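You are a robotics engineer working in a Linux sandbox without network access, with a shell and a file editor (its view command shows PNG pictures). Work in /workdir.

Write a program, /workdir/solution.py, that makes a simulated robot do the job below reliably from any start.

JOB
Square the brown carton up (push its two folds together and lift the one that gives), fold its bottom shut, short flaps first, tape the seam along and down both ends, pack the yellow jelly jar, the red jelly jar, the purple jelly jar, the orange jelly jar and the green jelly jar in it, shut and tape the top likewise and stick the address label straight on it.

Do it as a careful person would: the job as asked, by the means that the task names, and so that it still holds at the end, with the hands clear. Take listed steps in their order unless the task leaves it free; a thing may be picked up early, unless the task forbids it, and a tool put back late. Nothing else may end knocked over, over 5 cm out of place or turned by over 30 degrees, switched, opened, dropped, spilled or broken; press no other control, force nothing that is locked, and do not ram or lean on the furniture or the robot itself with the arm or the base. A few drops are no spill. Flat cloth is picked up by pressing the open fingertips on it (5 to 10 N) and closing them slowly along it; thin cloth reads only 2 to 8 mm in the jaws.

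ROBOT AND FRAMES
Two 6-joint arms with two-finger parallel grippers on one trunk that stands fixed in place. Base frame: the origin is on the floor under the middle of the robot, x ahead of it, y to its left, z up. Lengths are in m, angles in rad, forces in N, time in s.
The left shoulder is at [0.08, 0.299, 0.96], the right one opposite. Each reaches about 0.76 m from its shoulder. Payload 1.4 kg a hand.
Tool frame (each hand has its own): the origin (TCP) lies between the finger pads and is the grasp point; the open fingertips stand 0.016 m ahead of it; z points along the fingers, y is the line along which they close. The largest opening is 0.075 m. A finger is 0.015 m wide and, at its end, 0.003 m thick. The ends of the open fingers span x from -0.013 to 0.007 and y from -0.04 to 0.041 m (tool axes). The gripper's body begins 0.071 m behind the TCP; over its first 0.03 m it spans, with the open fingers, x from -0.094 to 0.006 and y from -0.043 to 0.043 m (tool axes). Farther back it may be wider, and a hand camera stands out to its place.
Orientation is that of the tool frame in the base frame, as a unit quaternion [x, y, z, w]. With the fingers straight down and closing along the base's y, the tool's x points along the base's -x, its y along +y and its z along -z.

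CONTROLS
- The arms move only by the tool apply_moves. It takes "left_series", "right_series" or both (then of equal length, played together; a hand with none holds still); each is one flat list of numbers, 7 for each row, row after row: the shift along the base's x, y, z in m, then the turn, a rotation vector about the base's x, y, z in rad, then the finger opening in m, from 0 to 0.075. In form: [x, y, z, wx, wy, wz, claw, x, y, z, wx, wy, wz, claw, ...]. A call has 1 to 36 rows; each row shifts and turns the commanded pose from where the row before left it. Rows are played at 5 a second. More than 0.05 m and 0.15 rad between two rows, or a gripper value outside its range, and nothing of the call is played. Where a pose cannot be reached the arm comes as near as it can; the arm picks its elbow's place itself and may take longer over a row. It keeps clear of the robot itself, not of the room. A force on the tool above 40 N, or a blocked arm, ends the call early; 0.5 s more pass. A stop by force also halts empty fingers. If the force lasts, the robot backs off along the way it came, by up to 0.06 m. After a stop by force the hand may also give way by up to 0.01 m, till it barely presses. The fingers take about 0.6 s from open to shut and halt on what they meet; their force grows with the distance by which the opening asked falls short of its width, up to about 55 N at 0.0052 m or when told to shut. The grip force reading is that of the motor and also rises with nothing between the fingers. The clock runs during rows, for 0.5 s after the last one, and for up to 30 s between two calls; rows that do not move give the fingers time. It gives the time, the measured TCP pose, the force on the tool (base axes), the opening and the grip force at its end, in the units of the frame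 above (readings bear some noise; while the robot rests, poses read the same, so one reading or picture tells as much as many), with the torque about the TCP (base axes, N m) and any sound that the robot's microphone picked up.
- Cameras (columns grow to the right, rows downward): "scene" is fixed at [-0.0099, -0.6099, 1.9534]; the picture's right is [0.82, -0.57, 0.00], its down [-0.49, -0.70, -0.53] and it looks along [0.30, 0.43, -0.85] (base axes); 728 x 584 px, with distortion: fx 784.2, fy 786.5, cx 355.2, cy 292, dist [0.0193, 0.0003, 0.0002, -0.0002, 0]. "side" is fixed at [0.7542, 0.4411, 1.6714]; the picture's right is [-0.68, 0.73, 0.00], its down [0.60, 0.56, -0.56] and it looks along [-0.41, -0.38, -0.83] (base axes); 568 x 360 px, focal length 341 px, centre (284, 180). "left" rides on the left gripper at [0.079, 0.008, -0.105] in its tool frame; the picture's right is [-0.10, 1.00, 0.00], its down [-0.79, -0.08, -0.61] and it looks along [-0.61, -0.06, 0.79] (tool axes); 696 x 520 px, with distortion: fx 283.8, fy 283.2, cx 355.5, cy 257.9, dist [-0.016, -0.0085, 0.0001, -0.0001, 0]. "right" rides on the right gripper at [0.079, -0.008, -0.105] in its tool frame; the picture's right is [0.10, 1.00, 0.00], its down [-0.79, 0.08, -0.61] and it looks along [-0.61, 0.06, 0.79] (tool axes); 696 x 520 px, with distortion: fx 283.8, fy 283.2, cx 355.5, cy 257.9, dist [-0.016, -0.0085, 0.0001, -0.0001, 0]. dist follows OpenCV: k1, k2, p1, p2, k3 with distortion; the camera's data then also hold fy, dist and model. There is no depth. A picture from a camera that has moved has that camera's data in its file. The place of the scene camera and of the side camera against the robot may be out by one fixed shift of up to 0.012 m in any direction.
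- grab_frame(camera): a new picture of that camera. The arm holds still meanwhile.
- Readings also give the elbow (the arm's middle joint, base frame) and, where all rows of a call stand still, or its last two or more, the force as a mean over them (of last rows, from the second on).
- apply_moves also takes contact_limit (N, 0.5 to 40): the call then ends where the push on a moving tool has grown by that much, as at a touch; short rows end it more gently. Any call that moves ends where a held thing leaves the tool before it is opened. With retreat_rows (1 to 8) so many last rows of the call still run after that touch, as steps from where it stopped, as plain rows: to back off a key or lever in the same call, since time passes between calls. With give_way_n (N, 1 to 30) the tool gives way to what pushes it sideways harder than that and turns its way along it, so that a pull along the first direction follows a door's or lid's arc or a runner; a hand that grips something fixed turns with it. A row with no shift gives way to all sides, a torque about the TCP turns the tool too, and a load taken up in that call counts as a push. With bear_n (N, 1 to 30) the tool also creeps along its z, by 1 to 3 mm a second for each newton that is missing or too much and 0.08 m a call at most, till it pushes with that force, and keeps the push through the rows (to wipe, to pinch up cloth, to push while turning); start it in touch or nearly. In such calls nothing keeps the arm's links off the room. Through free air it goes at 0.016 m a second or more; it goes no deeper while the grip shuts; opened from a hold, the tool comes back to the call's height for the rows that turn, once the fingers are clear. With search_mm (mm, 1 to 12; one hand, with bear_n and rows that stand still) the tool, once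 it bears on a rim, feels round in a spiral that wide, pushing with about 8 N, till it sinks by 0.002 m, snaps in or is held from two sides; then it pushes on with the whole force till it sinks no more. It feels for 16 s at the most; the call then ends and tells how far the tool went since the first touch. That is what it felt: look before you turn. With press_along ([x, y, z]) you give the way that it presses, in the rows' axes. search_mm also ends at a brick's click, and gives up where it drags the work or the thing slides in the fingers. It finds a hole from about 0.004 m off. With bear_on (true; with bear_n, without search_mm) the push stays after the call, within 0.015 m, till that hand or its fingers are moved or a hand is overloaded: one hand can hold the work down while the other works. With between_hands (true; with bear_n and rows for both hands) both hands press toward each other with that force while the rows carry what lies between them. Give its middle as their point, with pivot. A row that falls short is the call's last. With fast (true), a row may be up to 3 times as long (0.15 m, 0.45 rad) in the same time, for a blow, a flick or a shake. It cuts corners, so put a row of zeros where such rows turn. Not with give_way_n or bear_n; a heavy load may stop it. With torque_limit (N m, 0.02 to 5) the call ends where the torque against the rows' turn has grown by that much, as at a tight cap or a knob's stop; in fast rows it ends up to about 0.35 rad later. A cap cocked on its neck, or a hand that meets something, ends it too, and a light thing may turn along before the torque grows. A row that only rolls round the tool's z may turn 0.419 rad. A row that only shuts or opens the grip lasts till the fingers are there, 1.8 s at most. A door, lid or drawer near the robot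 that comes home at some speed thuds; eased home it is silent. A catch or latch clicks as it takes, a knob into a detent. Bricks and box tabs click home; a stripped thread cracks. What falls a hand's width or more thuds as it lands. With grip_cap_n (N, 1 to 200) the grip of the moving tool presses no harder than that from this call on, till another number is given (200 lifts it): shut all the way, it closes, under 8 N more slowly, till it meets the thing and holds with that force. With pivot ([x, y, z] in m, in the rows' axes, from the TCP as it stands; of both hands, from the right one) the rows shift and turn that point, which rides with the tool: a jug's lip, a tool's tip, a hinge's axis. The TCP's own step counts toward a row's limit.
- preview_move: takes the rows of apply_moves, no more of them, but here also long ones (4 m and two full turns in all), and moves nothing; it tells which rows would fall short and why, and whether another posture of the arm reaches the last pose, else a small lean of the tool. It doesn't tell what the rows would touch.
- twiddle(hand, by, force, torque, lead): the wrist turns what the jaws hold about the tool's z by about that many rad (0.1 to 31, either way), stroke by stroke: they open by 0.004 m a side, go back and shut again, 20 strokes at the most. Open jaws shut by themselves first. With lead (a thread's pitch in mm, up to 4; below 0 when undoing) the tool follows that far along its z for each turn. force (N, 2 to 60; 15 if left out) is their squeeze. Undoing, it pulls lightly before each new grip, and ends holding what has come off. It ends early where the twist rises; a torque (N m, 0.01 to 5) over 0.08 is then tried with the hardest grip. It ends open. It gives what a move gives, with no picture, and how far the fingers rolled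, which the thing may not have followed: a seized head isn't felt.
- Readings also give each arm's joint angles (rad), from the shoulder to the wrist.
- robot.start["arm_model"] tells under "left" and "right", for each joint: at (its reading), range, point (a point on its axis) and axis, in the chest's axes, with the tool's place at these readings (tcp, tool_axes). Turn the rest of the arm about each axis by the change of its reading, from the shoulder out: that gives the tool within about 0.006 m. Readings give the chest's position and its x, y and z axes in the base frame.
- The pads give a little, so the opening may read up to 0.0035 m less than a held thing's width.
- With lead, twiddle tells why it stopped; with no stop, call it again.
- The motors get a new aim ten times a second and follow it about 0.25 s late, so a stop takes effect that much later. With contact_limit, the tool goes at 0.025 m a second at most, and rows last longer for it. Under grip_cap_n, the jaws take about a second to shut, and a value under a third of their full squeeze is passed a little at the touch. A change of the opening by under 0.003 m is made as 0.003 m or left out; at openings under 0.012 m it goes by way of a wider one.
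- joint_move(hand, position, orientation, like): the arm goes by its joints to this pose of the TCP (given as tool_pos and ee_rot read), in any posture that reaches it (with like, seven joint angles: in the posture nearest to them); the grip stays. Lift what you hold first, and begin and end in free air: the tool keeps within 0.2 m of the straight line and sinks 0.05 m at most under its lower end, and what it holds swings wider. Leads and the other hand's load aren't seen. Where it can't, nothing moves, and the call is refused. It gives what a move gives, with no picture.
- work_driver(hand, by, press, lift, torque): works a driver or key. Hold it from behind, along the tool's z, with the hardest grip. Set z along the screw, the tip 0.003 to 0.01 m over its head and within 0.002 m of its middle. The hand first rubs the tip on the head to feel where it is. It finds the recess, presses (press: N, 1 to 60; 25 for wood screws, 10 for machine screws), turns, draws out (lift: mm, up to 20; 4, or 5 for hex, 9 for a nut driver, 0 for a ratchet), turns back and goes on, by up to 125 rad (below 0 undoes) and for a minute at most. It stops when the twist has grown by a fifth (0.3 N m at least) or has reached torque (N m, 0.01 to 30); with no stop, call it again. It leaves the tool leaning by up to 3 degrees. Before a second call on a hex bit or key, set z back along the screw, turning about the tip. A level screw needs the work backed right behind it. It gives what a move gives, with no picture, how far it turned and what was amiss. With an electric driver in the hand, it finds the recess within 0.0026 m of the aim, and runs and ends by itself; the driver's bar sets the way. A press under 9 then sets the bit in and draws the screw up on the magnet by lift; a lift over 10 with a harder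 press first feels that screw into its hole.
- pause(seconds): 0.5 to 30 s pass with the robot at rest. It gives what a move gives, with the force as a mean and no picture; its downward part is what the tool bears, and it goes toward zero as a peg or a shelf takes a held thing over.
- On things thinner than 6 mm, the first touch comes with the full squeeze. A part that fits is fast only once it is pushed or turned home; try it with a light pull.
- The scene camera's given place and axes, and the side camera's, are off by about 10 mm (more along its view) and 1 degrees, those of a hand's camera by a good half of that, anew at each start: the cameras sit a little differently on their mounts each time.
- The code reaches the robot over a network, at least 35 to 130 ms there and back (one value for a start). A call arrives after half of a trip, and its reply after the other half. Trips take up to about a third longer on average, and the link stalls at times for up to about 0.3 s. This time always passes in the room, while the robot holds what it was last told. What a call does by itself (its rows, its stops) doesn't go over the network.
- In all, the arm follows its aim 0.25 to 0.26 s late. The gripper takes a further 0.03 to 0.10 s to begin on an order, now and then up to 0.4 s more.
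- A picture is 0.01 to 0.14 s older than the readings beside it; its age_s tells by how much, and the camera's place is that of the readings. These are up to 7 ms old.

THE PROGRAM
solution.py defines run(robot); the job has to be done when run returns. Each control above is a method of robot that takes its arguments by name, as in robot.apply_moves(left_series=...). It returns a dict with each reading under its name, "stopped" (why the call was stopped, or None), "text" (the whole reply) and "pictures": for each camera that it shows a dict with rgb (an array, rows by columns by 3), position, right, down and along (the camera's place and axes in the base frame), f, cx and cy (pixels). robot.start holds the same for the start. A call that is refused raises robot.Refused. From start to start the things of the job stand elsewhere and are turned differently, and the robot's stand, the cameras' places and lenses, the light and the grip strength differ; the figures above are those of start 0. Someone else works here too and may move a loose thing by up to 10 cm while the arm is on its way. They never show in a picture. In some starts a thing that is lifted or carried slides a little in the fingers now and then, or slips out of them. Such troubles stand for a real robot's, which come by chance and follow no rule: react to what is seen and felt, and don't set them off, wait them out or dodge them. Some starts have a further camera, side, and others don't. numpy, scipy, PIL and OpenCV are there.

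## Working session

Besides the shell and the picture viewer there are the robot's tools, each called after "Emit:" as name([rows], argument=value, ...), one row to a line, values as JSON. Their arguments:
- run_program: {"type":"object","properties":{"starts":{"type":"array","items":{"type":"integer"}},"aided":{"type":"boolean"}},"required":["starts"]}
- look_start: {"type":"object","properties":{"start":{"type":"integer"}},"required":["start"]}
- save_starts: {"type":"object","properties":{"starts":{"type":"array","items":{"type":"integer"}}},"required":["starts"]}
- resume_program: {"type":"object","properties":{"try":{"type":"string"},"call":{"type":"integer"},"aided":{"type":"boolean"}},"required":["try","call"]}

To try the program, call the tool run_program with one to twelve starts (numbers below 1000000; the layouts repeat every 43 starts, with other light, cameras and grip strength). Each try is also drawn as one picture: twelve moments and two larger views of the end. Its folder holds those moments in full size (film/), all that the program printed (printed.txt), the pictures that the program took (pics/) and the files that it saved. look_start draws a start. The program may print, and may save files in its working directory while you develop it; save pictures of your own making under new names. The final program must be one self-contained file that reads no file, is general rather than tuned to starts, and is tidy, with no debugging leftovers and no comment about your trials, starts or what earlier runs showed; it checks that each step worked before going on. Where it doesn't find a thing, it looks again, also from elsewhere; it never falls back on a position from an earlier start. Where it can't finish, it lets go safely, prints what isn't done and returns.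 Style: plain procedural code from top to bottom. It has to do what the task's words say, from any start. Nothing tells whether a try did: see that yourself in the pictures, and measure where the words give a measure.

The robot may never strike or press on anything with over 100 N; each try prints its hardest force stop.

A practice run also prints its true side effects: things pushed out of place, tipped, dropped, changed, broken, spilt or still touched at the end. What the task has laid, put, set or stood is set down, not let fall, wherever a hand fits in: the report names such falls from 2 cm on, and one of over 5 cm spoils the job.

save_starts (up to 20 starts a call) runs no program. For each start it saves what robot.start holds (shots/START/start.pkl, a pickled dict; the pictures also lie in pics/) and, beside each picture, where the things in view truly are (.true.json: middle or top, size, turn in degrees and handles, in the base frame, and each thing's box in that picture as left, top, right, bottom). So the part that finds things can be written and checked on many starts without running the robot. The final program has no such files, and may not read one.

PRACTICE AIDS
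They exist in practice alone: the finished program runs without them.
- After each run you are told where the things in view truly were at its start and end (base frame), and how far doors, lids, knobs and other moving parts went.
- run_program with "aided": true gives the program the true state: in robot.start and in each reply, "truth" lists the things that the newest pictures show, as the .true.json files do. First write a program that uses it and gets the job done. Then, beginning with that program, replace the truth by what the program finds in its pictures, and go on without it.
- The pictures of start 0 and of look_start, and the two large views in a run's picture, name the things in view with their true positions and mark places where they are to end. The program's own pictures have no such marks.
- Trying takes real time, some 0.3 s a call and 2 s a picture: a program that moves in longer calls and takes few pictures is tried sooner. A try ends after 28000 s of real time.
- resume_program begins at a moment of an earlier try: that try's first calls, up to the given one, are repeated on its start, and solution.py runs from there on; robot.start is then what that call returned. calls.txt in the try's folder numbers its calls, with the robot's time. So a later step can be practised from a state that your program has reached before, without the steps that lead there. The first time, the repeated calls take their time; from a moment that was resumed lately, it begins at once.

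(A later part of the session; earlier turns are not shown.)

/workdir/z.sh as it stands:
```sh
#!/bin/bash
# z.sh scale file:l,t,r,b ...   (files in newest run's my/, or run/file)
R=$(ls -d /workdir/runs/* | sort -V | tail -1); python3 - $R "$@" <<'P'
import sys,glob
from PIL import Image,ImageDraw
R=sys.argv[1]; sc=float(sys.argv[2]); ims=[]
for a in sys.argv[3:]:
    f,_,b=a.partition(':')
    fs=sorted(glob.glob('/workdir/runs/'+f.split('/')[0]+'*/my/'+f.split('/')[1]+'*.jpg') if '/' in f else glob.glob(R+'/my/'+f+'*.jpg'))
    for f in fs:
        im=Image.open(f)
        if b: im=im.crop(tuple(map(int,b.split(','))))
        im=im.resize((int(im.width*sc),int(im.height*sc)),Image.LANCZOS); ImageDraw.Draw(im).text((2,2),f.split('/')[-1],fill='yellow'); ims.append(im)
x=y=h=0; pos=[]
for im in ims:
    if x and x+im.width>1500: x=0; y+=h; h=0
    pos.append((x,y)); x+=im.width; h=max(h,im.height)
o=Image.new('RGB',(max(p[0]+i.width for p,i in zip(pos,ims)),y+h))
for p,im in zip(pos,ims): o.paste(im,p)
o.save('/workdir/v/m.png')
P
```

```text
truly, at the start (base frame, m): brown carton middle [0.495, -0.015, 0.742], turned -90.0 degrees; jelly jar middle [0.442, 0.396, 0.772], turned 54.0 degrees; brown carton inside top [0.45, -0.015, 0.818], turned -90.0 degrees; jelly jar middle [0.482, 0.197, 0.772], turned 25.0 degrees; jelly jar middle [0.594, 0.333, 0.772], turned 154.0 degrees; jelly jar middle [0.408, -0.604, 0.772], turned -163.0 degrees; jelly jar middle [0.573, -0.525, 0.772], turned 169.0 degrees; address label middle [0.59, 0.205, 0.815], turned -90.0 degrees; red tape gun middle [0.539, -0.403, 0.769], turned 5.0 degrees; brown carton right bottom flap middle [0.41, -0.2, 0.744], turned to -0.0 degrees (shut 90.0, open 0.0); brown carton back bottom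 flap middle [0.406, -0.165, 0.751], turned to 0.0 degrees (shut 90.0, open 0.0); brown carton back wall middle [0.495, -0.165, 0.751], turned to 178.0 degrees (shut 90.0, open 0.0); gift tag box middle [0.62, 0.435, 0.755], turned -82.0 degrees
truly, at the end (base frame, m): brown carton middle [0.54, -0.138, 0.792], turned -159.0 degrees; jelly jar middle [0.575, -0.026, 0.78], turned -118.0 degrees; brown carton inside top [0.512, -0.066, 0.748], turned -159.0 degrees; jelly jar middle [0.488, -0.12, 0.78], turned -80.0 degrees; jelly jar middle [0.556, -0.094, 0.779], turned -70.0 degrees; address label middle [0.501, -0.043, 0.845], turned -71.0 degrees; brown carton right top flap middle [0.441, -0.093, 0.839], turned to 89.9 degrees (shut 90.0, open 0.0); brown carton right wall middle [0.406, -0.108, 0.792], turned to 88.1 degrees (shut 90.0, open 0.0); brown carton front top flap middle [0.526, -0.102, 0.843], turned to 90.1 degrees (shut 90.0, open 0.0); brown carton back top flap middle [0.493, -0.032, 0.843], turned to 90.2 degrees (shut 90.0, open 0.0); brown carton back wall middle [0.479, 0.003, 0.792], turned to 91.9 degrees (shut 90.0, open 0.0); brown carton front bottom flap middle [0.526, -0.102, 0.742], turned to 90.0 degrees (shut 90.0, open 0.0); red tape gun middle [0.574, -0.412, 0.769], turned 32.0 degrees; label feeder middle [0.616, 0.205, 0.777], turned -90.0 degrees; brown carton left top flap middle [0.579, -0.041, 0.839], turned to 89.9 degrees (shut 90.0, open 0.0); brown carton back bottom flap middle [0.493, -0.032, 0.742], turned to 90.0 degrees (shut 90.0, open 0.0)
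truly, parts that move: brown carton right bottom flap turns from 90 (shut) to 0 (open) degrees: -0 at the start, -1.6 to 100.2 on the way, 89.7 at the end; brown carton back bottom flap turns from 90 (shut) to 0 (open) degrees: 0 at the start, -19 to 90.3 on the way, 90 at the end; brown carton back wall turns from 90 (shut) to 0 (open) degrees: 178 at the start, 71.5 to 178 on the way, 91.9 at the end; brown carton right wall turns from 90 (shut) to 0 (open) degrees: 2 at the start, 2 to 97.7 on the way, 88.1 at the end; brown carton right top flap turns from 90 (shut) to 0 (open) degrees: -0 at the start, -0 to 109.7 on the way, 89.9 at the end; brown carton back top flap turns from 90 (shut) to 0 (open) degrees: 0 at the start, -6.7 to 90.3 on the way, 90.2 at the end; brown carton left bottom flap turns from 90 (shut) to 0 (open) degrees: 0 at the start, -0.1 to 99.1 on the way, 89.7 at the end; brown carton front bottom flap turns from 90 (shut) to 0 (open) degrees: 0 at the start, -10.8 to 90.3 on the way, 90 at the end
shut and tape: a move was stopped (stopped in row 4 (right hand): the held thing left the tool; the commanded pose is now the measured one)

start 319: the program ran to its end; ended at 1280 s after 881 calls; force stops 0; side effects: none; picture: runs/138_start319/film.png
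truly, at the start (base frame, m): jelly jar middle [0.454, 0.469, 0.772], turned 47.0 degrees; brown carton inside top [0.432, 0.069, 0.818], turned -101.0 degrees; jelly jar middle [0.387, 0.294, 0.772], turned 142.0 degrees; jelly jar middle [0.348, 0.422, 0.772], turned 175.0 degrees; jelly jar middle [0.38, -0.513, 0.772], turned -171.0 degrees; jelly jar middle [0.514, -0.45, 0.772], turned 83.0 degrees; address label middle [0.585, 0.27, 0.815], turned -75.0 degrees; brown carton left bottom flap middle [0.399, 0.111, 0.748], turned to 0.0 degrees (shut 90.0, open 0.0); brown carton front bottom flap middle [0.388, 0.078, 0.742], turned to 0.0 degrees (shut 90.0, open 0.0); brown carton left wall middle [0.482, 0.095, 0.748], turned to 2.0 degrees (shut 90.0, open 0.0); red tape gun middle [0.505, -0.316, 0.769], turned 0.0 degrees; label feeder middle [0.61, 0.277, 0.777], turned -75.0 degrees; brown carton left top flap middle [0.566, 0.079, 0.748], turned to 0.0 degrees (shut 90.0, open 0.0); brown carton back bottom flap middle [0.36, -0.069, 0.751], turned to 0.0 degrees (shut 90.0, open 0.0); brown carton front top flap middle [0.563, 0.043, 0.742], turned to 0.0 degrees (shut 90.0, open 0.0); parcel twine middle [0.61, -0.49, 0.778], turned -90.0 degrees
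truly, at the end (base frame, m): brown carton middle [0.501, -0.095, 0.792], turned -158.0 degrees; jelly jar middle [0.531, 0.018, 0.78], turned 142.0 degrees; brown carton inside top [0.472, -0.024, 0.748], turned -158.0 degrees; jelly jar middle [0.398, -0.039, 0.78], turned -94.0 degrees; jelly jar middle [0.464, -0.009, 0.776], turned -4.0 degrees; jelly jar middle [0.452, -0.08, 0.779], turned -35.0 degrees; jelly jar middle [0.522, -0.049, 0.779], turned 139.0 degrees; address label middle [0.46, 0.002, 0.846], turned -68.0 degrees; brown carton right top flap middle [0.402, -0.052, 0.839], turned to 89.9 degrees (shut 90.0, open 0.0); brown carton right wall middle [0.367, -0.067, 0.792], turned to 88.5 degrees (shut 90.0, open 0.0); brown carton front top flap middle [0.487, -0.06, 0.843], turned to 89.9 degrees (shut 90.0, open 0.0); red tape gun middle [0.504, -0.316, 0.769], turned 0.0 degrees; brown carton back wall middle [0.439, 0.046, 0.792], turned to 91.5 degrees (shut 90.0, open 0.0); brown carton back top flap middle [0.454, 0.01, 0.843], turned to 90.2 degrees (shut 90.0, open 0.0); brown carton front bottom flap middle [0.487, -0.06, 0.742], turned to 90.0 degrees (shut 90.0, open 0.0); label feeder middle [0.61, 0.277, 0.777], turned -75.0 degrees
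truly, parts that move: brown carton left bottom flap turns from 90 (shut) to 0 (open) degrees: 0 at the start, 0 to 97.3 on the way, 89.7 at the end; brown carton front bottom flap turns from 90 (shut) to 0 (open) degrees: 0 at the start, -9.6 to 90.3 on the way, 90 at the end; brown carton left wall turns from 90 (shut) to 0 (open) degrees: 2 at the start, 2 to 107.5 on the way, 88.5 at the end; brown carton left top flap turns from 90 (shut) to 0 (open) degrees: 0 at the start, -1.3 to 103.6 on the way, 89.9 at the end; brown carton back bottom flap turns from 90 (shut) to 0 (open) degrees: 0 at the start, -12.9 to 90.3 on the way, 90 at the end; brown carton front top flap turns from 90 (shut) to 0 (open) degrees: 0 at the start, -13.9 to 90.3 on the way, 89.9 at the end; brown carton right bottom flap turns from 90 (shut) to 0 (open) degrees: -0 at the start, -1.1 to 102.1 on the way, 89.7 at the end; brown carton right wall turns from 90 (shut) to 0 (open) degrees: 2 at the start, 2 to 107.5 on the way, 88.5 at the end
pack jar: the yellow jar is no longer between the fingers

start 320: the program ran to its end; ended at 1738 s after 1264 calls; force stops 0; side effects: none; picture: runs/138_start320/film.png
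truly, at the start (base frame, m): brown carton middle [0.445, -0.015, 0.742], turned -90.0 degrees; jelly jar middle [0.467, 0.13, 0.772], turned 1.0 degrees; brown carton inside top [0.4, -0.015, 0.818], turned -90.0 degrees; jelly jar middle [0.424, 0.219, 0.772], turned 160.0 degrees; jelly jar middle [0.413, 0.328, 0.772], turned 97.0 degrees; jelly jar middle [0.313, -0.53, 0.772], turned 24.0 degrees; jelly jar middle [0.51, -0.565, 0.772], turned -152.0 degrees; address label middle [0.54, 0.205, 0.815], turned -90.0 degrees; red tape gun middle [0.489, -0.403, 0.769], turned 5.0 degrees; brown carton right bottom flap middle [0.36, -0.2, 0.744], turned to -0.0 degrees (shut 90.0, open 0.0); gift tag box middle [0.57, 0.435, 0.755], turned -82.0 degrees; brown carton back bottom flap middle [0.356, -0.165, 0.751], turned to 0.0 degrees (shut 90.0, open 0.0); brown carton right wall middle [0.445, -0.2, 0.744], turned to 2.0 degrees (shut 90.0, open 0.0); parcel twine middle [0.61, -0.59, 0.778], turned -90.0 degrees; brown carton back wall middle [0.445, -0.165, 0.751], turned to 178.0 degrees (shut 90.0, open 0.0); label feeder middle [0.566, 0.205, 0.777], turned -90.0 degrees
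truly, at the end (base frame, m): brown carton middle [0.51, -0.115, 0.792], turned -160.0 degrees; brown carton inside top [0.483, -0.043, 0.748], turned -160.0 degrees; jelly jar middle [0.405, -0.055, 0.78], turned 152.0 degrees; jelly jar middle [0.476, -0.028, 0.776], turned -66.0 degrees; jelly jar middle [0.458, -0.098, 0.78], turned 166.0 degrees; jelly jar middle [0.532, -0.07, 0.779], turned -113.0 degrees; address label middle [0.54, 0.205, 0.815], turned -90.0 degrees; brown carton right top flap middle [0.412, -0.069, 0.839], turned to 90.0 degrees (shut 90.0, open 0.0); brown carton right wall middle [0.376, -0.083, 0.792], turned to 88.5 degrees (shut 90.0, open 0.0); brown carton front top flap middle [0.496, -0.079, 0.843], turned to 90.2 degrees (shut 90.0, open 0.0); red tape gun middle [0.488, -0.403, 0.769], turned 4.0 degrees; brown carton back wall middle [0.453, 0.028, 0.792], turned to 91.5 degrees (shut 90.0, open 0.0); label feeder middle [0.566, 0.205, 0.777], turned -90.0 degrees; brown carton back top flap middle [0.466, -0.008, 0.843], turned to 90.3 degrees (shut 90.0, open 0.0); brown carton front bottom flap middle [0.496, -0.079, 0.742], turned to 90.0 degrees (shut 90.0, open 0.0); gift tag box middle [0.57, 0.435, 0.755], turned -82.0 degrees
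truly, parts that move: brown carton right bottom flap turns from 90 (shut) to 0 (open) degrees: -0 at the start, -1.6 to 100.9 on the way, 89.7 at the end; brown carton back bottom flap turns from 90 (shut) to 0 (open) degrees: 0 at the start, -19.8 to 90.3 on the way, 90 at the end; brown carton right wall turns from 90 (shut) to 0 (open) degrees: 2 at the start, 2 to 92 on the way, 88.5 at the end; brown carton back wall turns from 90 (shut) to 0 (open) degrees: 178 at the start, 71.3 to 178 on the way, 91.5 at the end; brown carton right top flap turns from 90 (shut) to 0 (open) degrees: -0 at the start, -0 to 109.7 on the way, 90 at the end; brown carton back top flap turns from 90 (shut) to 0 (open) degrees: 0 at the start, -7.7 to 90.3 on the way, 90.3 at the end; brown carton left bottom flap turns from 90 (shut) to 0 (open) degrees: 0 at the start, 0 to 96.1 on the way, 89.7 at the end; brown carton left wall turns from 90 (shut) to 0 (open) degrees: 2 at the start, 2 to 108.7 on the way, 88.5 at the end
square carton: the yellow jar is no longer between the fingers
square carton: the yellow jar is no longer between the fingers
square carton: the yellow jar is no longer between the fingers
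pack jar: the yellow jar is no longer between the fingers
pack jar: the yellow jar is no longer between the fingers
pack jar: the yellow jar is no longer between the fingers
pack jar: the green jar is no longer between the fingers
shut and tape: the tape was not laid in one piece
stick label: a place is out of the left arm's reach
stick label: a place is out of the left arm's reach
stick label: a place is out of the left arm's reach
stick label: a place is out of the left arm's reach
stick label: a place is out of the left arm's reach
stick label: a place is out of the left arm's reach
stick label: a place is out of the left arm's reach
```

```bash
cd /workdir; rm -rf runs/138_*/pics; cat src/o_label.py src/n_jars.py
```

```text
# ---------------------------------------------------------------- the label

LABEL_YAW, LABEL_LANE, FAR_END, FREE_LENGTH, ASIDE = -166, -0.027, -0.057, 0.1, 0.4


def turn_for_label():
    """Pushes the near wall by its left end, so that the carton turns till the left hand can lay the label along it."""
    see_carton(0.005, 2)
    for _ in range(3):
        pivot = S.box.middle + 0.085 * S.box.axes[:, 0]
        if S.box.yaw > LABEL_YAW + 9:
            middle = pivot + rot_z(rad(LABEL_YAW - S.box.yaw)) @ (S.box.middle - pivot)
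            push_carton(LEFT, vec(-0.085, -HALF_WIDTH - CARD, -0.03), EY, ACROSS_FLAT, 0.0, middle, LABEL_YAW)


def make_room_for_label():
    """Pushes the carton to the right while the left hand would meet it on taking the label."""
    for _ in range(3):
        room = gaps(pose_balls(LEFT, label_grip(S.things[LABEL])), S.box.boxes).min()
        if room < 0.008:
            note("room", room)
            middle = S.box.middle + min(0.022 - room, 0.04) * S.box.axes[:, 1]
            push_carton(LEFT, vec(-0.01, -HALF_WIDTH - CARD, -0.04), EY, pointing(90, 30), 0.06, middle, S.box.yaw)


def whiteness(views, p, R):
    """How much of the label's shape looks white there."""
    return colour_layer(views, p + patch(-0.045, 0.045, -0.03, 0.03)[None] @ R.T, "white").mean()


def label_grip(label):
    """Open jaws over and under the end that stands out from the feeder."""
    def at_tilt(tilt):
        return on(frame(label.p, label.R), (0.014 - LABEL_HALF[0], 0, 0), pointing(0, tilt, -90), 0.03)

    return at_tilt(choose((62, 56, 68, 50), lambda tilt: spare(LEFT, [at_tilt(tilt)], back=0.08))[0])


def take_label():
    rest(RIGHT, aside=ASIDE)
    goal = approach(LEFT, LABEL, label_grip, 0.08)
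    label = S.things[LABEL]
    move(LEFT, (goal[0] - 0.03 * label.R[:, 0], *goal[1:]), speed=0.06)
    settle(LEFT)
    move(LEFT, goal, speed=0.04)
    settle(LEFT)
    close(LEFT)
    move(LEFT, *[pose(LEFT, goal[0] + label.R @ by) for by in ((-0.01, 0, 0.015), (-0.03, 0, 0.055), (-0.05, 0, 0.115))], speed=0.035)
    hold(LEFT, LABEL, *where(LEFT))
    S.things["feeder"] = label
    travel(LEFT, laying(34, 0.05))
    if whiteness([look(camera) for camera in CAMERAS], label.p, label.R) > 0.35:
        unhold(LEFT)
        S.things[LABEL] = S.things.pop("feeder")
        raise Trouble("the label stayed on the feeder")


def laying(slope, up=0.0):
    """The left hand, which holds the label at this slope with its far end on the carton."""
    a = rad(slope)
    return at(FAR_END + FREE_LENGTH * np.cos(a), LABEL_LANE, 0.004 + up + FREE_LENGTH * np.sin(a), pointing(180, 68, -90))


def press_label():
    """The right fingertips come down on the label's far end and wipe on to its middle."""
    R, _ = choose([pointing(h, t, r) for t in (35, 25, 45) for h in (230, 215, 245) for r in (0, 90, -90)],
                  lambda R: spare(RIGHT, [at(FAR_END + s, LABEL_LANE, z, R) for s, z in ((0.02, 0.04), (0.05, 0.006))], (), other_arm(RIGHT)))
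    note("wiper", _, [(t.get("centre"), t.get("yaw"), t.get("tilt")) for t in truth(LABEL)])
    travel(RIGHT, at(FAR_END + 0.015, LABEL_LANE, 0.046, R))
    settle(RIGHT)
    move(RIGHT, wiping(0.015, 0), wiping(0.015, 6), wiping(0.05, 6), wiping(0.05, 11), speed=0.04)


def wiping(along, press):
    return at(FAR_END + along, LABEL_LANE, 0.006, S.box.axes.T @ S.aim[RIGHT][1], 0.0, (0, 0, -press))


def lay_label():
    """The left hand lays the label down from its far end; the right one holds it there while the left draws off."""
    rest(RIGHT, aside=ASIDE)
    see_carton(0.004, 1)
    travel(LEFT, laying(34, 0.03), speed=0.1)
    settle(LEFT)
    move(LEFT, *[laying(slope) for slope in (34, 25, 15, 6)], speed=0.04)
    settle(LEFT)
    press_label()
    unhold(LEFT)
    S.label_on = True
    move(LEFT, *[pose(LEFT, claw=0.012)] * 3)
    back, place = S.box.axes[:, 0], S.aim[LEFT][0]
    move(LEFT, pose(LEFT, place + 0.035 * back), pose(LEFT, place + 0.04 * back + 0.04 * EZ), speed=0.03)
    shift(LEFT, vec(0, 0.1, 0.04))
    rest(LEFT)


def wipe_label():
    if not busy(RIGHT):
        press_label()
    move(RIGHT, wiping(0.05, 5), wiping(0.108, 5), speed=0.04)
    lift_off(RIGHT)
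    rest(RIGHT)
    view = look_from(LEFT, -0.02, -0.02, 0.08, pointing(120, 25))
    see_carton(0.005, 2)
    note("label", truth(LABEL), [t.get("yaw") for t in truth("brown carton")])
    if whiteness([view], S.box.middle + S.box.axes @ (0, LABEL_LANE, CARD), S.box.axes) < 0.4:
        raise Trouble("the label is not on the carton")


# ---------------------------------------------------------------- the jars

# For each hand, the places in the carton that it can fill: u, w, and the hand's heading and tilt there.
SLOTS = {LEFT: [(-0.075, -0.014, 0, -12), (0.075, -0.014, 180, -12), (0.0, -0.016, 0, -6)],
         RIGHT: [(0.039, 0.042, -100, -12), (-0.039, 0.042, -90, -12), (0.0, -0.042, 75, -12)]}
PACKING_TILT, RIGHTING, FLOOR, TIGHT = -12, (0, -30), 2 * CARD, -0.5


def jar_grip(p, heading, tilt, claw=0.07):
    """From above the fingers hold the lid; from the side they reach farther round the jar."""
    R, height, short = pointing(heading, tilt), np.interp(tilt, (20, 60), (0.057, 0.047)), np.interp(tilt, (15, 45), (0.008, 0))
    return p + height * EZ - short * R[:, 2] + 0.003 * R[:, 0], R, claw, NO_PUSH


def jar_heading(hand, name, p, tilt, packing=False):
    """The hand's heading for a jar that stands at p, and how well it fits, now or when the carton stands ready for packing."""
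    outward = np.degrees(np.arctan2(*(p - ARM_BASE[hand])[1::-1]))
    boxes = thing_boxes(name) + (upright(WORKING_PLACES[0]).boxes if packing and S.box.stance == LYING else S.box.boxes)
    return choose([outward + a * s for a in (0, 20, 40, 60, 75, 90, 100, 108) for s in (1, -1)],
                  lambda heading: spare(hand, [jar_grip(p, heading, tilt)], boxes, back=0.05), 0.7)


def holds_jar(hand):
    return holds(hand, 0.04, 0.053)


def check_jar(hand):
    if not holds_jar(hand):
        raise Trouble(f"the {hand} hand has no hold of the jar")


def take_jar(hand, name, tilt):
    def grip_on(jar):
        heading, fit = jar_heading(hand, name, jar.p, tilt)
        if fit < TIGHT:
            raise Trouble(f"the {name} jar cannot be gripped")
        return jar_grip(jar.p, heading, tilt)

    goal = approach(hand, name, grip_on, 0.07)
    move(hand, backed(goal, 0.03), speed=0.1)
    settle(hand, within=0.003)
    if S.attempt < 3 and has_moved(name, hand):
        raise Trouble(f"the {name} jar is no longer between the fingers")
    move(hand, goal, speed=0.06)
    note("reach", miss(hand)[:3] @ goal[1] * 1000)
    if miss(hand)[:3] @ goal[1][:, 2] > 0.012:
        raise Trouble(f"something keeps the fingers from the {name} jar")
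    settle(hand)
    close(hand)
    check_jar(hand)
    (place, R), p, axes = where(hand), S.things[name].p, goal[1] @ pointing(0, tilt).T
    hold(hand, name, p + axes[:, 1] * (axes[:, 1] @ (place - p)), axes)
    move(hand, *[bring(hand, held_pose(hand)[0] + z * EZ, axes) for z in (0.02, 0.06, 0.1)], speed=0.12)
    check_jar(hand)


def carry_jar(hand, p, R):
    travel(hand, bring(hand, p, R))
    check_jar(hand)


def put_jar(hand, p, R):
    carry_jar(hand, p + 0.1 * EZ, R)
    set_down(hand, p, R, 0.07)
    move(hand, backed(S.aim[hand], 0.07), speed=0.1)


def stand_jar(hand, spot):
    """Sets the jar down on the table."""
    tilt = np.degrees(np.arctan2(S.grip[hand].R[2, 0], -S.grip[hand].R[2, 2]))
    put_jar(hand, spot, rot_z(rad(jar_heading(hand, S.grip[hand].name, spot, tilt)[0])))


def hands_for(name):
    return sorted(HANDS, key=lambda hand: -SIDE[hand] * S.things[name].p[1])


def in_the_way(p):
    """Whether a jar there hinders opening the carton or turning it over."""
    if S.box.under > 45:
        return False
    swept = [box for skew in (2, OVERBEND) for box in lying(ground(S.box), skew).boxes]
    return (p[0] < 0.58 and -0.23 < p[1] < 0.3) or (p[0] < 0.61 and abs(p[1]) < 0.2) or room_round(p, swept) < 0.03


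def room_round(p, boxes):
    return gaps(balls((*p + 0.03 * EZ, JAR_RADIUS)), boxes)[0]


def fetching(hand, name, packing=False):
    """The hand's tilt for taking the jar from where it stands, and how well it fits."""
    return choose(range(0, 60, 4), lambda tilt: jar_heading(hand, name, S.things[name].p, tilt, packing)[1], 0.7)


def free_spots(hand, name):
    """Places on the hand's side where the jar would be out of the way, roomy and near ones first."""
    def room(spot):
        return min(room_round(spot, thing_boxes(name) + S.box.boxes), room_round(spot, S.things[GUN].boxes) - 0.03)

    spots = [vec(x, y * SIDE[hand], S.table) for x in (0.37, 0.395, 0.42, 0.445, 0.47) for y in np.arange(S.reach[hand], 0.2, -0.02)]
    return sorted((s for s in spots if room(s) > 0.015 and not in_the_way(s)),
                  key=lambda s: 0.1 * np.linalg.norm(s - S.things[name].p) - min(room(s), 0.05))


def parking(hand, name):
    """The hand's tilt for moving the jar, a spot for it, and how well both fit."""
    tilt, fit = fetching(hand, name)
    spot, fit_there = choose(free_spots(hand, name) * int(fit > TIGHT),
                             lambda s: min(jar_heading(hand, name, s, tilt)[1], jar_heading(hand, name, s, PACKING_TILT, True)[1]), 0.7)
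    return tilt, spot, min(fit, fit_there)


def park_jar(name):
    """Stands the jar where it is out of the way and can be gripped for packing."""
    hand, fit = choose(hands_for(name), lambda h: parking(h, name)[2], 0.5)
    if fit < TIGHT:
        raise Trouble(f"the {name} jar cannot be moved")
    tilt, spot, _ = parking(hand, name)
    note("park", name, hand, tilt, spot, fit)
    take_jar(hand, name, tilt)
    stand_jar(hand, spot)
    rest(hand)


def side_grip(p, R, turned, tilt):
    """Round a fallen jar; the hand heads toward its lid unless it is turned."""
    axes = R @ pointing(turned, tilt)
    return p + R @ (0.013, 0, 0.002) + 0.003 * axes[:, 0], axes, WIDE, NO_PUSH


def move_fallen_jar(hand, fallen, grip, p, R):
    goal = approach(hand, fallen, lambda jar: side_grip(jar.p, jar.R, *grip), 0.07)
    move(hand, backed(goal, 0.03), goal, speed=0.06)
    settle(hand)
    close(hand)
    check_jar(hand)
    jar = S.things[fallen]
    hold(hand, fallen, jar.p + jar.R[:, 1] * (jar.R[:, 1] @ (where(hand)[0] - jar.p)), jar.R)
    shift(hand, 0.1 * EZ, speed=0.12)
    put_jar(hand, p, R)


def right_jar(name):
    """Stands a fallen jar up at a free spot; if the grip for that does not fit where it lies, it is first laid there."""
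    def fit(hand, p, R, grip):
        return spare(hand, [side_grip(p, R, *grip)], thing_boxes(fallen) + S.box.boxes, back=0.05)

    def laid(spot, yaw):
        return spot + JAR_RADIUS * EZ, rot_z(rad(yaw))

    def stood(spot, yaw):
        return spot + JAR_HEIGHT / 2 * EZ, rot_z(rad(yaw)) @ rot_y(-np.pi / 2)

    def best_yaw(spot, posed, *grips):
        return choose(range(0, 360, 15), lambda yaw: min(fit(hand, *posed(spot, yaw), g) for g in grips), 0.7)

    fallen, jar = FALLEN[name], S.things[FALLEN[name]]
    options = [(hand, (turned, tilt)) for tilt in (RIGHTING[1], 0, -15, 15, 30, 45) for hand in hands_for(fallen) for turned in (0, 180)]
    (hand, grip), here = choose(options, lambda option: fit(option[0], jar.p, jar.R, option[1]), 0.5)
    spot, there = choose(free_spots(hand, fallen), lambda s: min(best_yaw(s, stood, RIGHTING)[1], best_yaw(s, laid, grip, RIGHTING)[1]), 0.5)
    note("right", hand, grip, here, spot, there)
    if min(here, there) < TIGHT:
        raise Trouble(f"the {name} jar has fallen over where it cannot be gripped")
    if grip != RIGHTING:
        move_fallen_jar(hand, fallen, grip, *laid(spot, best_yaw(spot, laid, grip, RIGHTING)[0]))
    move_fallen_jar(hand, fallen, RIGHTING, *stood(spot, best_yaw(spot, stood, RIGHTING)[0]))
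    del S.things[fallen]
    S.things[name] = thing(name, spot, np.eye(3))
    rest(hand)


def packing_hand(name):
    """The hand that can grip the jar for packing and has a slot left, or None."""
    for hand in hands_for(name):
        if len(S.packed[hand]) < 3 and jar_heading(hand, name, S.things[name].p, PACKING_TILT)[1] > 0.5:
            return hand
    return None


def clear_the_way():
    """Moves the jars that are in the carton's way, or would be out of reach behind it."""
    for name in JARS:
        if name not in S.things:
            seek(name)
    for name in sorted(JARS, key=lambda n: S.things[n].p[0]):
        if in_the_way(S.things[name].p) or all(fetching(hand, name, True)[1] < 0.5 for hand in hands_for(name)):
            park_jar(name)


def pack_jar(name):
    """Lowers the jar into its slot: nearer the middle at first, and leaning till the gripper's back has passed the flaps' edges."""
    def over_slot(height, inward, lean=0):
        place = vec(u, w, height - WALL - CARD) - inward * unit((u, 2 * w, 0))
        return S.box.middle + S.box.axes @ place, S.box.axes @ rot_z(rad(heading)) @ rot_y(-rad(lean))

    if name not in S.things:
        seek(name)
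    if not packing_hand(name):
        park_jar(name)
    hand = packing_hand(name)
    u, w, heading, tilt = SLOTS[hand][len(S.packed[hand])]
    take_jar(hand, name, tilt)
    carry_jar(hand, *over_slot(0.2, 0.02))
    see_carton(0.005, 2)
    way = [reachable(hand, bring(hand, *over_slot(*step))) for step in ((0.2, 0.02), (0.15, 0.02), (0.11, 0.01, 6), (0.075, 0.004, 6), (0.05, 0.002))]
    for stretch in (way[:2], way[2:4], way[4:]):
        move(hand, *stretch, speed=0.08)
        settle(hand, within=0.003, most=3)
        note("in", miss(hand)[:3] * 1000, herr(name, *held_pose(hand)), terr(S.box))
        if not holds_jar(hand) or np.linalg.norm(miss(hand)[:3]) > 0.012:
            raise Trouble(f"the {name} jar does not go in")
    set_down(hand, *over_slot(FLOOR, 0), 0.056)
    S.packed[hand].append(name)
    del S.things[name]
    move(hand, *[(p, R, 0.056, NO_PUSH) for p, R, _, _ in way[::-1][:-1]], speed=0.12)
    rest(hand)
```

```bash
cd /workdir && for s in 246 320; do echo == $s; sed -n '/STEP 10/,$p' runs/138_start$s/log.txt | cut -c1-230 | head -42; done
```

```text
== 246
796: STEP 10 sticking the label on 1180 1794
800: see 0.66 (0.423,0.026) t0 y-118 s91 [90 90 90 90] | err[0 -1 1] y-0.3 s-1 t90 bt90 ft90 lt90 rt90 rw88
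808: see 0.66 (0.478,-0.029) t0 y-157 s91 [90 90 90 90] | err[2 0 1] y0.4 s-1 t90 bt90 fb90 ft90 rt90 rw88
816: see 0.65 (0.483,-0.039) t-0 y-162 s91 [90 90 90 90] | err[2 0 1] y0.8 s-1 t90 bt90 fb90 ft90 lt90 rt90 rw88
822: address label 0.6 0.35
822: thing address label [-2 18 -4]
843: TROUBLE stick label: the label stayed on the feeder take_label:57 < stick_label:154 < persist:63
854: see 0.65 (0.483,-0.039) t-0 y-162 s91 [90 90 90 90] | err[2 0 1] y0.6 s-0 t90 bt90 fb90 ft90 rt90 rw88
857: see 0.64 (0.483,-0.039) t-0 y-162 s91 [90 90 90 90] | err[2 1 1] y0.7 s-0 t90 bt90 fb90 ft90 rt90 rw88
863: address label 0.64 0.35
863: thing address label [-3 18 -3]
#867 [1293] settle L[0.573 0.433 0.811] e[0 3 2] r0 F[0 2 1] o30 g0 the left forearm leant on something, up to 5 N:
#868 [1294] settle L[0.573 0.433 0.812] e[0 3 3] r1 F[2 2 0] o30 g0 the left forearm leant on something, up to 4 N:
#871 [1297] take_label L[0.581 0.412 0.813] e[-4 9 4] r1 F[-2 4 3] o30 g0 the left forearm leant on something, up to 5 N:
#873 [1299] settle L[0.585 0.413 0.813] e[1 10 4] r1 F[-2 9 3] o30 g0 the left forearm leant on something, up to 5 N:
#876 [1302] settle L[0.584 0.411 0.813] e[0 8 4] r1 F[-6 3 4] o30 g0 the left forearm leant on something, up to 4 N:
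#877 [1304] close L[0.584 0.411 0.811] e[0 8 3] r1 F[-1 7 4] o0 g45 the left forearm leant on something, up to 10 N:
884: TROUBLE stick label: the label stayed on the feeder take_label:57 < stick_label:154 < persist:63
895: see 0.65 (0.483,-0.040) t-0 y-162 s91 [90 90 90 90] | err[2 1 1] y0.6 s-0 t90 bt90 fb90 ft90 rt90 rw88
898: see 0.64 (0.483,-0.040) t-0 y-162 s91 [90 90 90 90] | err[2 1 1] y0.7 s-0 t90 bt90 fb90 ft90 rt90 rw88
904: address label 0.62 0.35
904: thing address label [-4 19 -3]
#907 [1354] settle L[0.569 0.433 0.813] e[-2 5 3] r0 F[-1 1 1] o30 g0 the left forearm leant on something, up to 6 N:
#908 [1355] settle L[0.571 0.431 0.812] e[0 3 3] r0 F[1 2 2] o30 g0 the left forearm leant on something, up to 6 N:
#909 [1356] settle L[0.57 0.431 0.812] e[-1 3 2] r0 F[1 2 0] o30 g0 the left forearm leant on something, up to 6 N:
#910 [1357] settle L[0.571 0.428 0.811] e[1 -1 2] r1 F[-2 -2 2] o30 g0 the left forearm leant on something, up to 5 N:
#912 apply_moves stopped in row 4 (left hand): the arm was blocked; the commanded pose is now the measured one
#912 [1359] take_label L[0.58 0.416 0.82 ] e[0 0 0] r0 F[0 -3 2] o30 g0 STOP stopped in row 4 (left hand): the arm was blocked; the commanded pose is now the the left forearm leant on something, up to 16 N:
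912: TROUBLE stick label: a move was stopped (stopped in row 4 (left hand): the arm was blocked; the commanded pose is now the measured one) play:215 < play:61 < move_both:219 < move:227 < take_label:47 < stick_label:154 < persist
925: see 0.65 (0.483,-0.039) t-0 y-162 s91 [90 90 90 90] | err[2 0 1] y0.6 s-0 t90 bt90 fb90 ft90 rt90 rw88
928: see 0.65 (0.483,-0.039) t-0 y-162 s91 [90 90 90 90] | err[2 0 1] y0.6 s-0 t90 bt90 fb90 ft90 rt90 rw88
934: address label 0.62 0.35
934: thing address label [-3 19 -4]
#939 [1401] settle L[0.57 0.429 0.813] e[0 1 4] r2 F[0 3 1] o30 g0 the left forearm leant on something, up to 6 N:
#940 [1402] settle L[0.572 0.43 0.813] e[2 3 4] r1 F[-1 -2 2] o30 g0 the left forearm leant on something, up to 6 N:
#941 [1403] settle L[0.572 0.43 0.813] e[2 2 4] r0 F[0 -1 1] o30 g0 the left forearm leant on something, up to 4 N:
#942 apply_moves stopped in row 4 (left hand): the arm was blocked; the commanded pose is now the measured one
#942 [1405] take_label L[0.576 0.416 0.813] e[0 0 0] r0 F[1 2 0] o30 g0 STOP stopped in row 4 (left hand): the arm was blocked; the commanded pose is now the the left forearm leant on something, up to 14 N:
942: TROUBLE stick label: a move was stopped (stopped in row 4 (left hand): the arm was blocked; the commanded pose is now the measured one) play:215 < play:61 < move_both:219 < move:227 < take_label:47 < stick_label:154 < persist
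955: see 0.64 (0.483,-0.039) t-0 y-162 s91 [90 90 90 90] | err[2 1 1] y0.6 s-0 t90 bt90 fb90 ft90 rt90 rw88
958: see 0.65 (0.483,-0.039) t-0 y-162 s91 [90 90 90 90] | err[2 1 1] y0.6 s-0 t90 bt90 fb90 ft90 rt90 rw88
964: address label 0.63 0.35
== 320
1161: STEP 10 sticking the label on 1633 2395
1165: see 0.61 (0.424,0.024) t-0 y-119 s91 [90 90 90 90] | err[-18 5 9] y-1.3 s-1 t90 bt90 ft90 lt90 rt90 rw88
1173: see 0.60 (0.479,-0.032) t-0 y-157 s91 [90 90 90 90] | err[-14 -6 9] y0.4 s-1 t90 bt90 fb90 ft90 rt90 rw88
1174: TROUBLE stick label: a place is out of the left arm's reach reachable:111 < travel:107 < approach:88 < take_label:43 < stick_label:154 < persist:63
1184: see 0.61 (0.479,-0.032) t-0 y-157 s91 [90 90 90 90] | err[-14 -6 9] y0.3 s-0 t90 bt90 fb90 ft90 rt90 rw88
1187: see 0.62 (0.479,-0.032) t-0 y-157 s91 [90 90 90 90] | err[-14 -6 9] y0.3 s-0 t90 bt90 fb90 ft90 rt90 rw88
1188: TROUBLE stick label: a place is out of the left arm's reach reachable:111 < travel:107 < approach:88 < take_label:43 < stick_label:154 < persist:63
1198: see 0.61 (0.479,-0.033) t-0 y-157 s91 [90 90 90 90] | err[-14 -5 9] y0.4 s-0 t90 bt90 fb90 ft90 rt90 rw88
1201: see 0.61 (0.479,-0.033) t-0 y-157 s91 [90 90 90 90] | err[-14 -6 9] y0.3 s-0 t90 bt90 fb90 ft90 rt90 rw88
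1202: TROUBLE stick label: a place is out of the left arm's reach reachable:111 < travel:107 < approach:88 < take_label:43 < stick_label:154 < persist:63
1212: see 0.61 (0.479,-0.033) t-0 y-157 s91 [90 90 90 90] | err[-14 -6 9] y0.4 s-0 t90 bt90 fb90 ft90 rt90 rw88
1215: see 0.61 (0.479,-0.033) t-0 y-157 s91 [90 90 90 90] | err[-14 -6 9] y0.4 s-0 t90 bt90 fb90 ft90 rt90 rw88
1216: TROUBLE stick label: a place is out of the left arm's reach reachable:111 < travel:107 < approach:88 < take_label:43 < stick_label:154 < persist:63
1226: see 0.60 (0.479,-0.033) t-0 y-157 s91 [90 90 90 90] | err[-14 -6 9] y0.3 s-0 t90 bt90 fb90 ft90 rt90 rw88
1229: see 0.61 (0.479,-0.033) t-0 y-157 s91 [90 90 90 90] | err[-14 -6 9] y0.3 s-0 t90 bt90 fb90 ft90 rt90 rw88
1230: TROUBLE stick label: a place is out of the left arm's reach reachable:111 < travel:107 < approach:88 < take_label:43 < stick_label:154 < persist:63
1240: see 0.61 (0.479,-0.033) t-0 y-157 s91 [90 90 90 90] | err[-14 -5 9] y0.5 s-0 t90 bt90 fb90 ft90 rt90 rw88
1243: see 0.61 (0.479,-0.033) t-0 y-157 s91 [90 90 90 90] | err[-14 -6 9] y0.5 s-0 t90 bt90 fb90 ft90 rt90 rw88
1244: TROUBLE stick label: a place is out of the left arm's reach reachable:111 < travel:107 < approach:88 < take_label:43 < stick_label:154 < persist:63
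1254: see 0.61 (0.479,-0.032) t-0 y-157 s91 [90 90 90 90] | err[-14 -6 9] y0.4 s-0 t90 bt90 fb90 ft90 rt90 rw88
1257: see 0.60 (0.479,-0.033) t-0 y-157 s91 [90 90 90 90] | err[-14 -6 9] y0.3 s-0 t90 bt90 fb90 ft90 rt90 rw88
1258: TROUBLE stick label: a place is out of the left arm's reach reachable:111 < travel:107 < approach:88 < take_label:43 < stick_label:154 < persist:63
FAIL Trouble('a step failed again and again') persist:67 < job:126 < run:5 < run:133
end 1264 1738
```

```bash
cd /workdir && for s in 246 320; do echo == $s; head -5 runs/138_start$s/log.txt | cut -c1-230; done; grep -n -E "thing|close|TROUBLE|park|STEP" runs/138_start320/log.txt | cut -c1-130 | head -70; ./z.sh 1 138_start246/821 138_start246/822 138_start320/1171 138_start320/1173
```

```text
== 246
/workdir/runs/138_start246 5418d1fd
0: STEP 0 finding the things 0 0
40: survey 0.67 0.94 0.55 1.04 1.02 0.86 1.02 1.12 0.74 [ 0 0 0 3 -1 -2] [ 0 0 0 3 1 -1]
40: t2m resid [ 2. 4. 3. 2. 3. 10.]
40: STEP 1 squaring the carton up 67 201
== 320
/workdir/runs/138_start320 3f8e0ca8
0: STEP 0 finding the things 0 0
80: survey 0.66 0.83 0.36 1.05 0.8 0.73 0.67 0.82 0.45 0.7 [ 2 0 0 2 0 -4] [ 1 0 0 -2 2 -3]
80: t2m resid [20. 21. 21. 19. 17. 94.]
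80: STEP 1 squaring the carton up 122 248
2:0: STEP 0 finding the things 0 0
5:80: STEP 1 squaring the carton up 122 248
6:80: park red left 0 [0.47 0.41 0.735] 0.8098425652300864
8:84: thing red [16 12 8]
9:89: close red 0.67 [-0.276 0.065 0.164]
12:104: park yellow left 0 [0.47 0.31 0.735] 1
14:108: thing yellow [15 11 8]
15:113: close yellow -0.21 [ 0.624 -0.878 0.054]
16:113: TROUBLE square carton: the yellow jar is no longer between the fingers take_jar:45 < park_jar:122 < clear_the_way:189 < sq
18:123: park yellow left 0 [0.47 0.31 0.735] 1
20:127: thing yellow [15 11 8]
21:131: close yellow -0.21 [ 0.663 -0.266 -0.064]
22:131: TROUBLE square carton: the yellow jar is no longer between the fingers take_jar:45 < park_jar:122 < clear_the_way:189 < sq
24:141: park yellow left 0 [0.47 0.31 0.735] 1
26:145: thing yellow [15 11 8]
27:150: close yellow -0.21 [ 0.951 -0.193 0.072]
28:150: TROUBLE square carton: the yellow jar is no longer between the fingers take_jar:45 < park_jar:122 < clear_the_way:189 < sq
30:160: park yellow left 0 [0.47 0.31 0.735] 1
32:164: thing yellow [15 11 8]
56:254: STEP 2 shutting and taping the bottom 331 473
86:399: thing tape gun h[7 14 6]r[8 9 6]
119:505: STEP 3 turning the carton over 696 1025
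127:544: STEP 4 packing the yellow jar 762 1100
129:548: thing yellow [7 19 7]
130:553: close yellow -0.18 [ 0.27 0.101 -0.08 ]
131:553: TROUBLE pack jar: the yellow jar is no longer between the fingers take_jar:45 < pack_jar:204 < persist:63
134:567: thing yellow [7 19 7]
135:572: close yellow -0.17 [-0.031 -0.37 0.113]
136:572: TROUBLE pack jar: the yellow jar is no longer between the fingers take_jar:45 < pack_jar:204 < persist:63
139:586: thing yellow [7 19 7]
140:590: close yellow -0.17 [ 0.035 0.655 -0.07 ]
141:590: TROUBLE pack jar: the yellow jar is no longer between the fingers take_jar:45 < pack_jar:204 < persist:63
144:604: thing yellow [6 19 7]
151:627: STEP 5 packing the red jar 855 1198
153:631: thing red [18 12 7]
155:635: thing red [19 13 7]
156:641: close red 0.83 [-0.499 -0.78 -0.387]
163:660: STEP 6 packing the purple jar 894 1238
165:664: thing purple [17 13 8]
166:669: close purple 0.78 [ 0.001 -0.801 0.141]
173:691: STEP 7 packing the orange jar 932 1279
175:695: thing orange [6 16 8]
176:700: close orange 0.77 [ 0.172 -0.675 -0.266]
183:721: STEP 8 packing the green jar 974 1324
185:726: thing green [8 13 8]
186:731: close green 0.17 [ 0.6 -1.1 -0.1]
187:731: TROUBLE pack jar: the green jar is no longer between the fingers take_jar:45 < pack_jar:204 < persist:63
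190:747: thing green [9 12 7]
192:751: thing green [10 11 7]
193:756: close green 0.63 [-0.846 0.165 -0.406]
200:782: STEP 9 shutting and taping the top 1071 1409
230:936: thing tape gun h[7 11 6]r[8 9 6]
273:1049: TROUBLE shut and tape: the tape was not laid in one piece tape_left_half:252 < shut_and_tape:122 < persist:63
277:1078: thing tape gun h[8 12 5]r[10 10 5]
296:1161: STEP 10 sticking the label on 1633 2395
299:1174: TROUBLE stick label: a place is out of the left arm's reach reachable:111 < travel:107 < approach:88 < take_label:43 < s
302:1188: TROUBLE stick label: a place is out of the left arm's reach reachable:111 < travel:107 < approach:88 < take_label:43 < s
305:1202: TROUBLE stick label: a place is out of the left arm's reach reachable:111 < travel:107 < approach:88 < take_label:43 < s
308:1216: TROUBLE stick label: a place is out of the left arm's reach reachable:111 < travel:107 < approach:88 < take_label:43 < s
311:1230: TROUBLE stick label: a place is out of the left arm's reach reachable:111 < travel:107 < approach:88 < take_label:43 < s
314:1244: TROUBLE stick label: a place is out of the left arm's reach reachable:111 < travel:107 < approach:88 < take_label:43 < s
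317:1258: TROUBLE stick label: a place is out of the left arm's reach reachable:111 < travel:107 < approach:88 < take_label:43 < s
```

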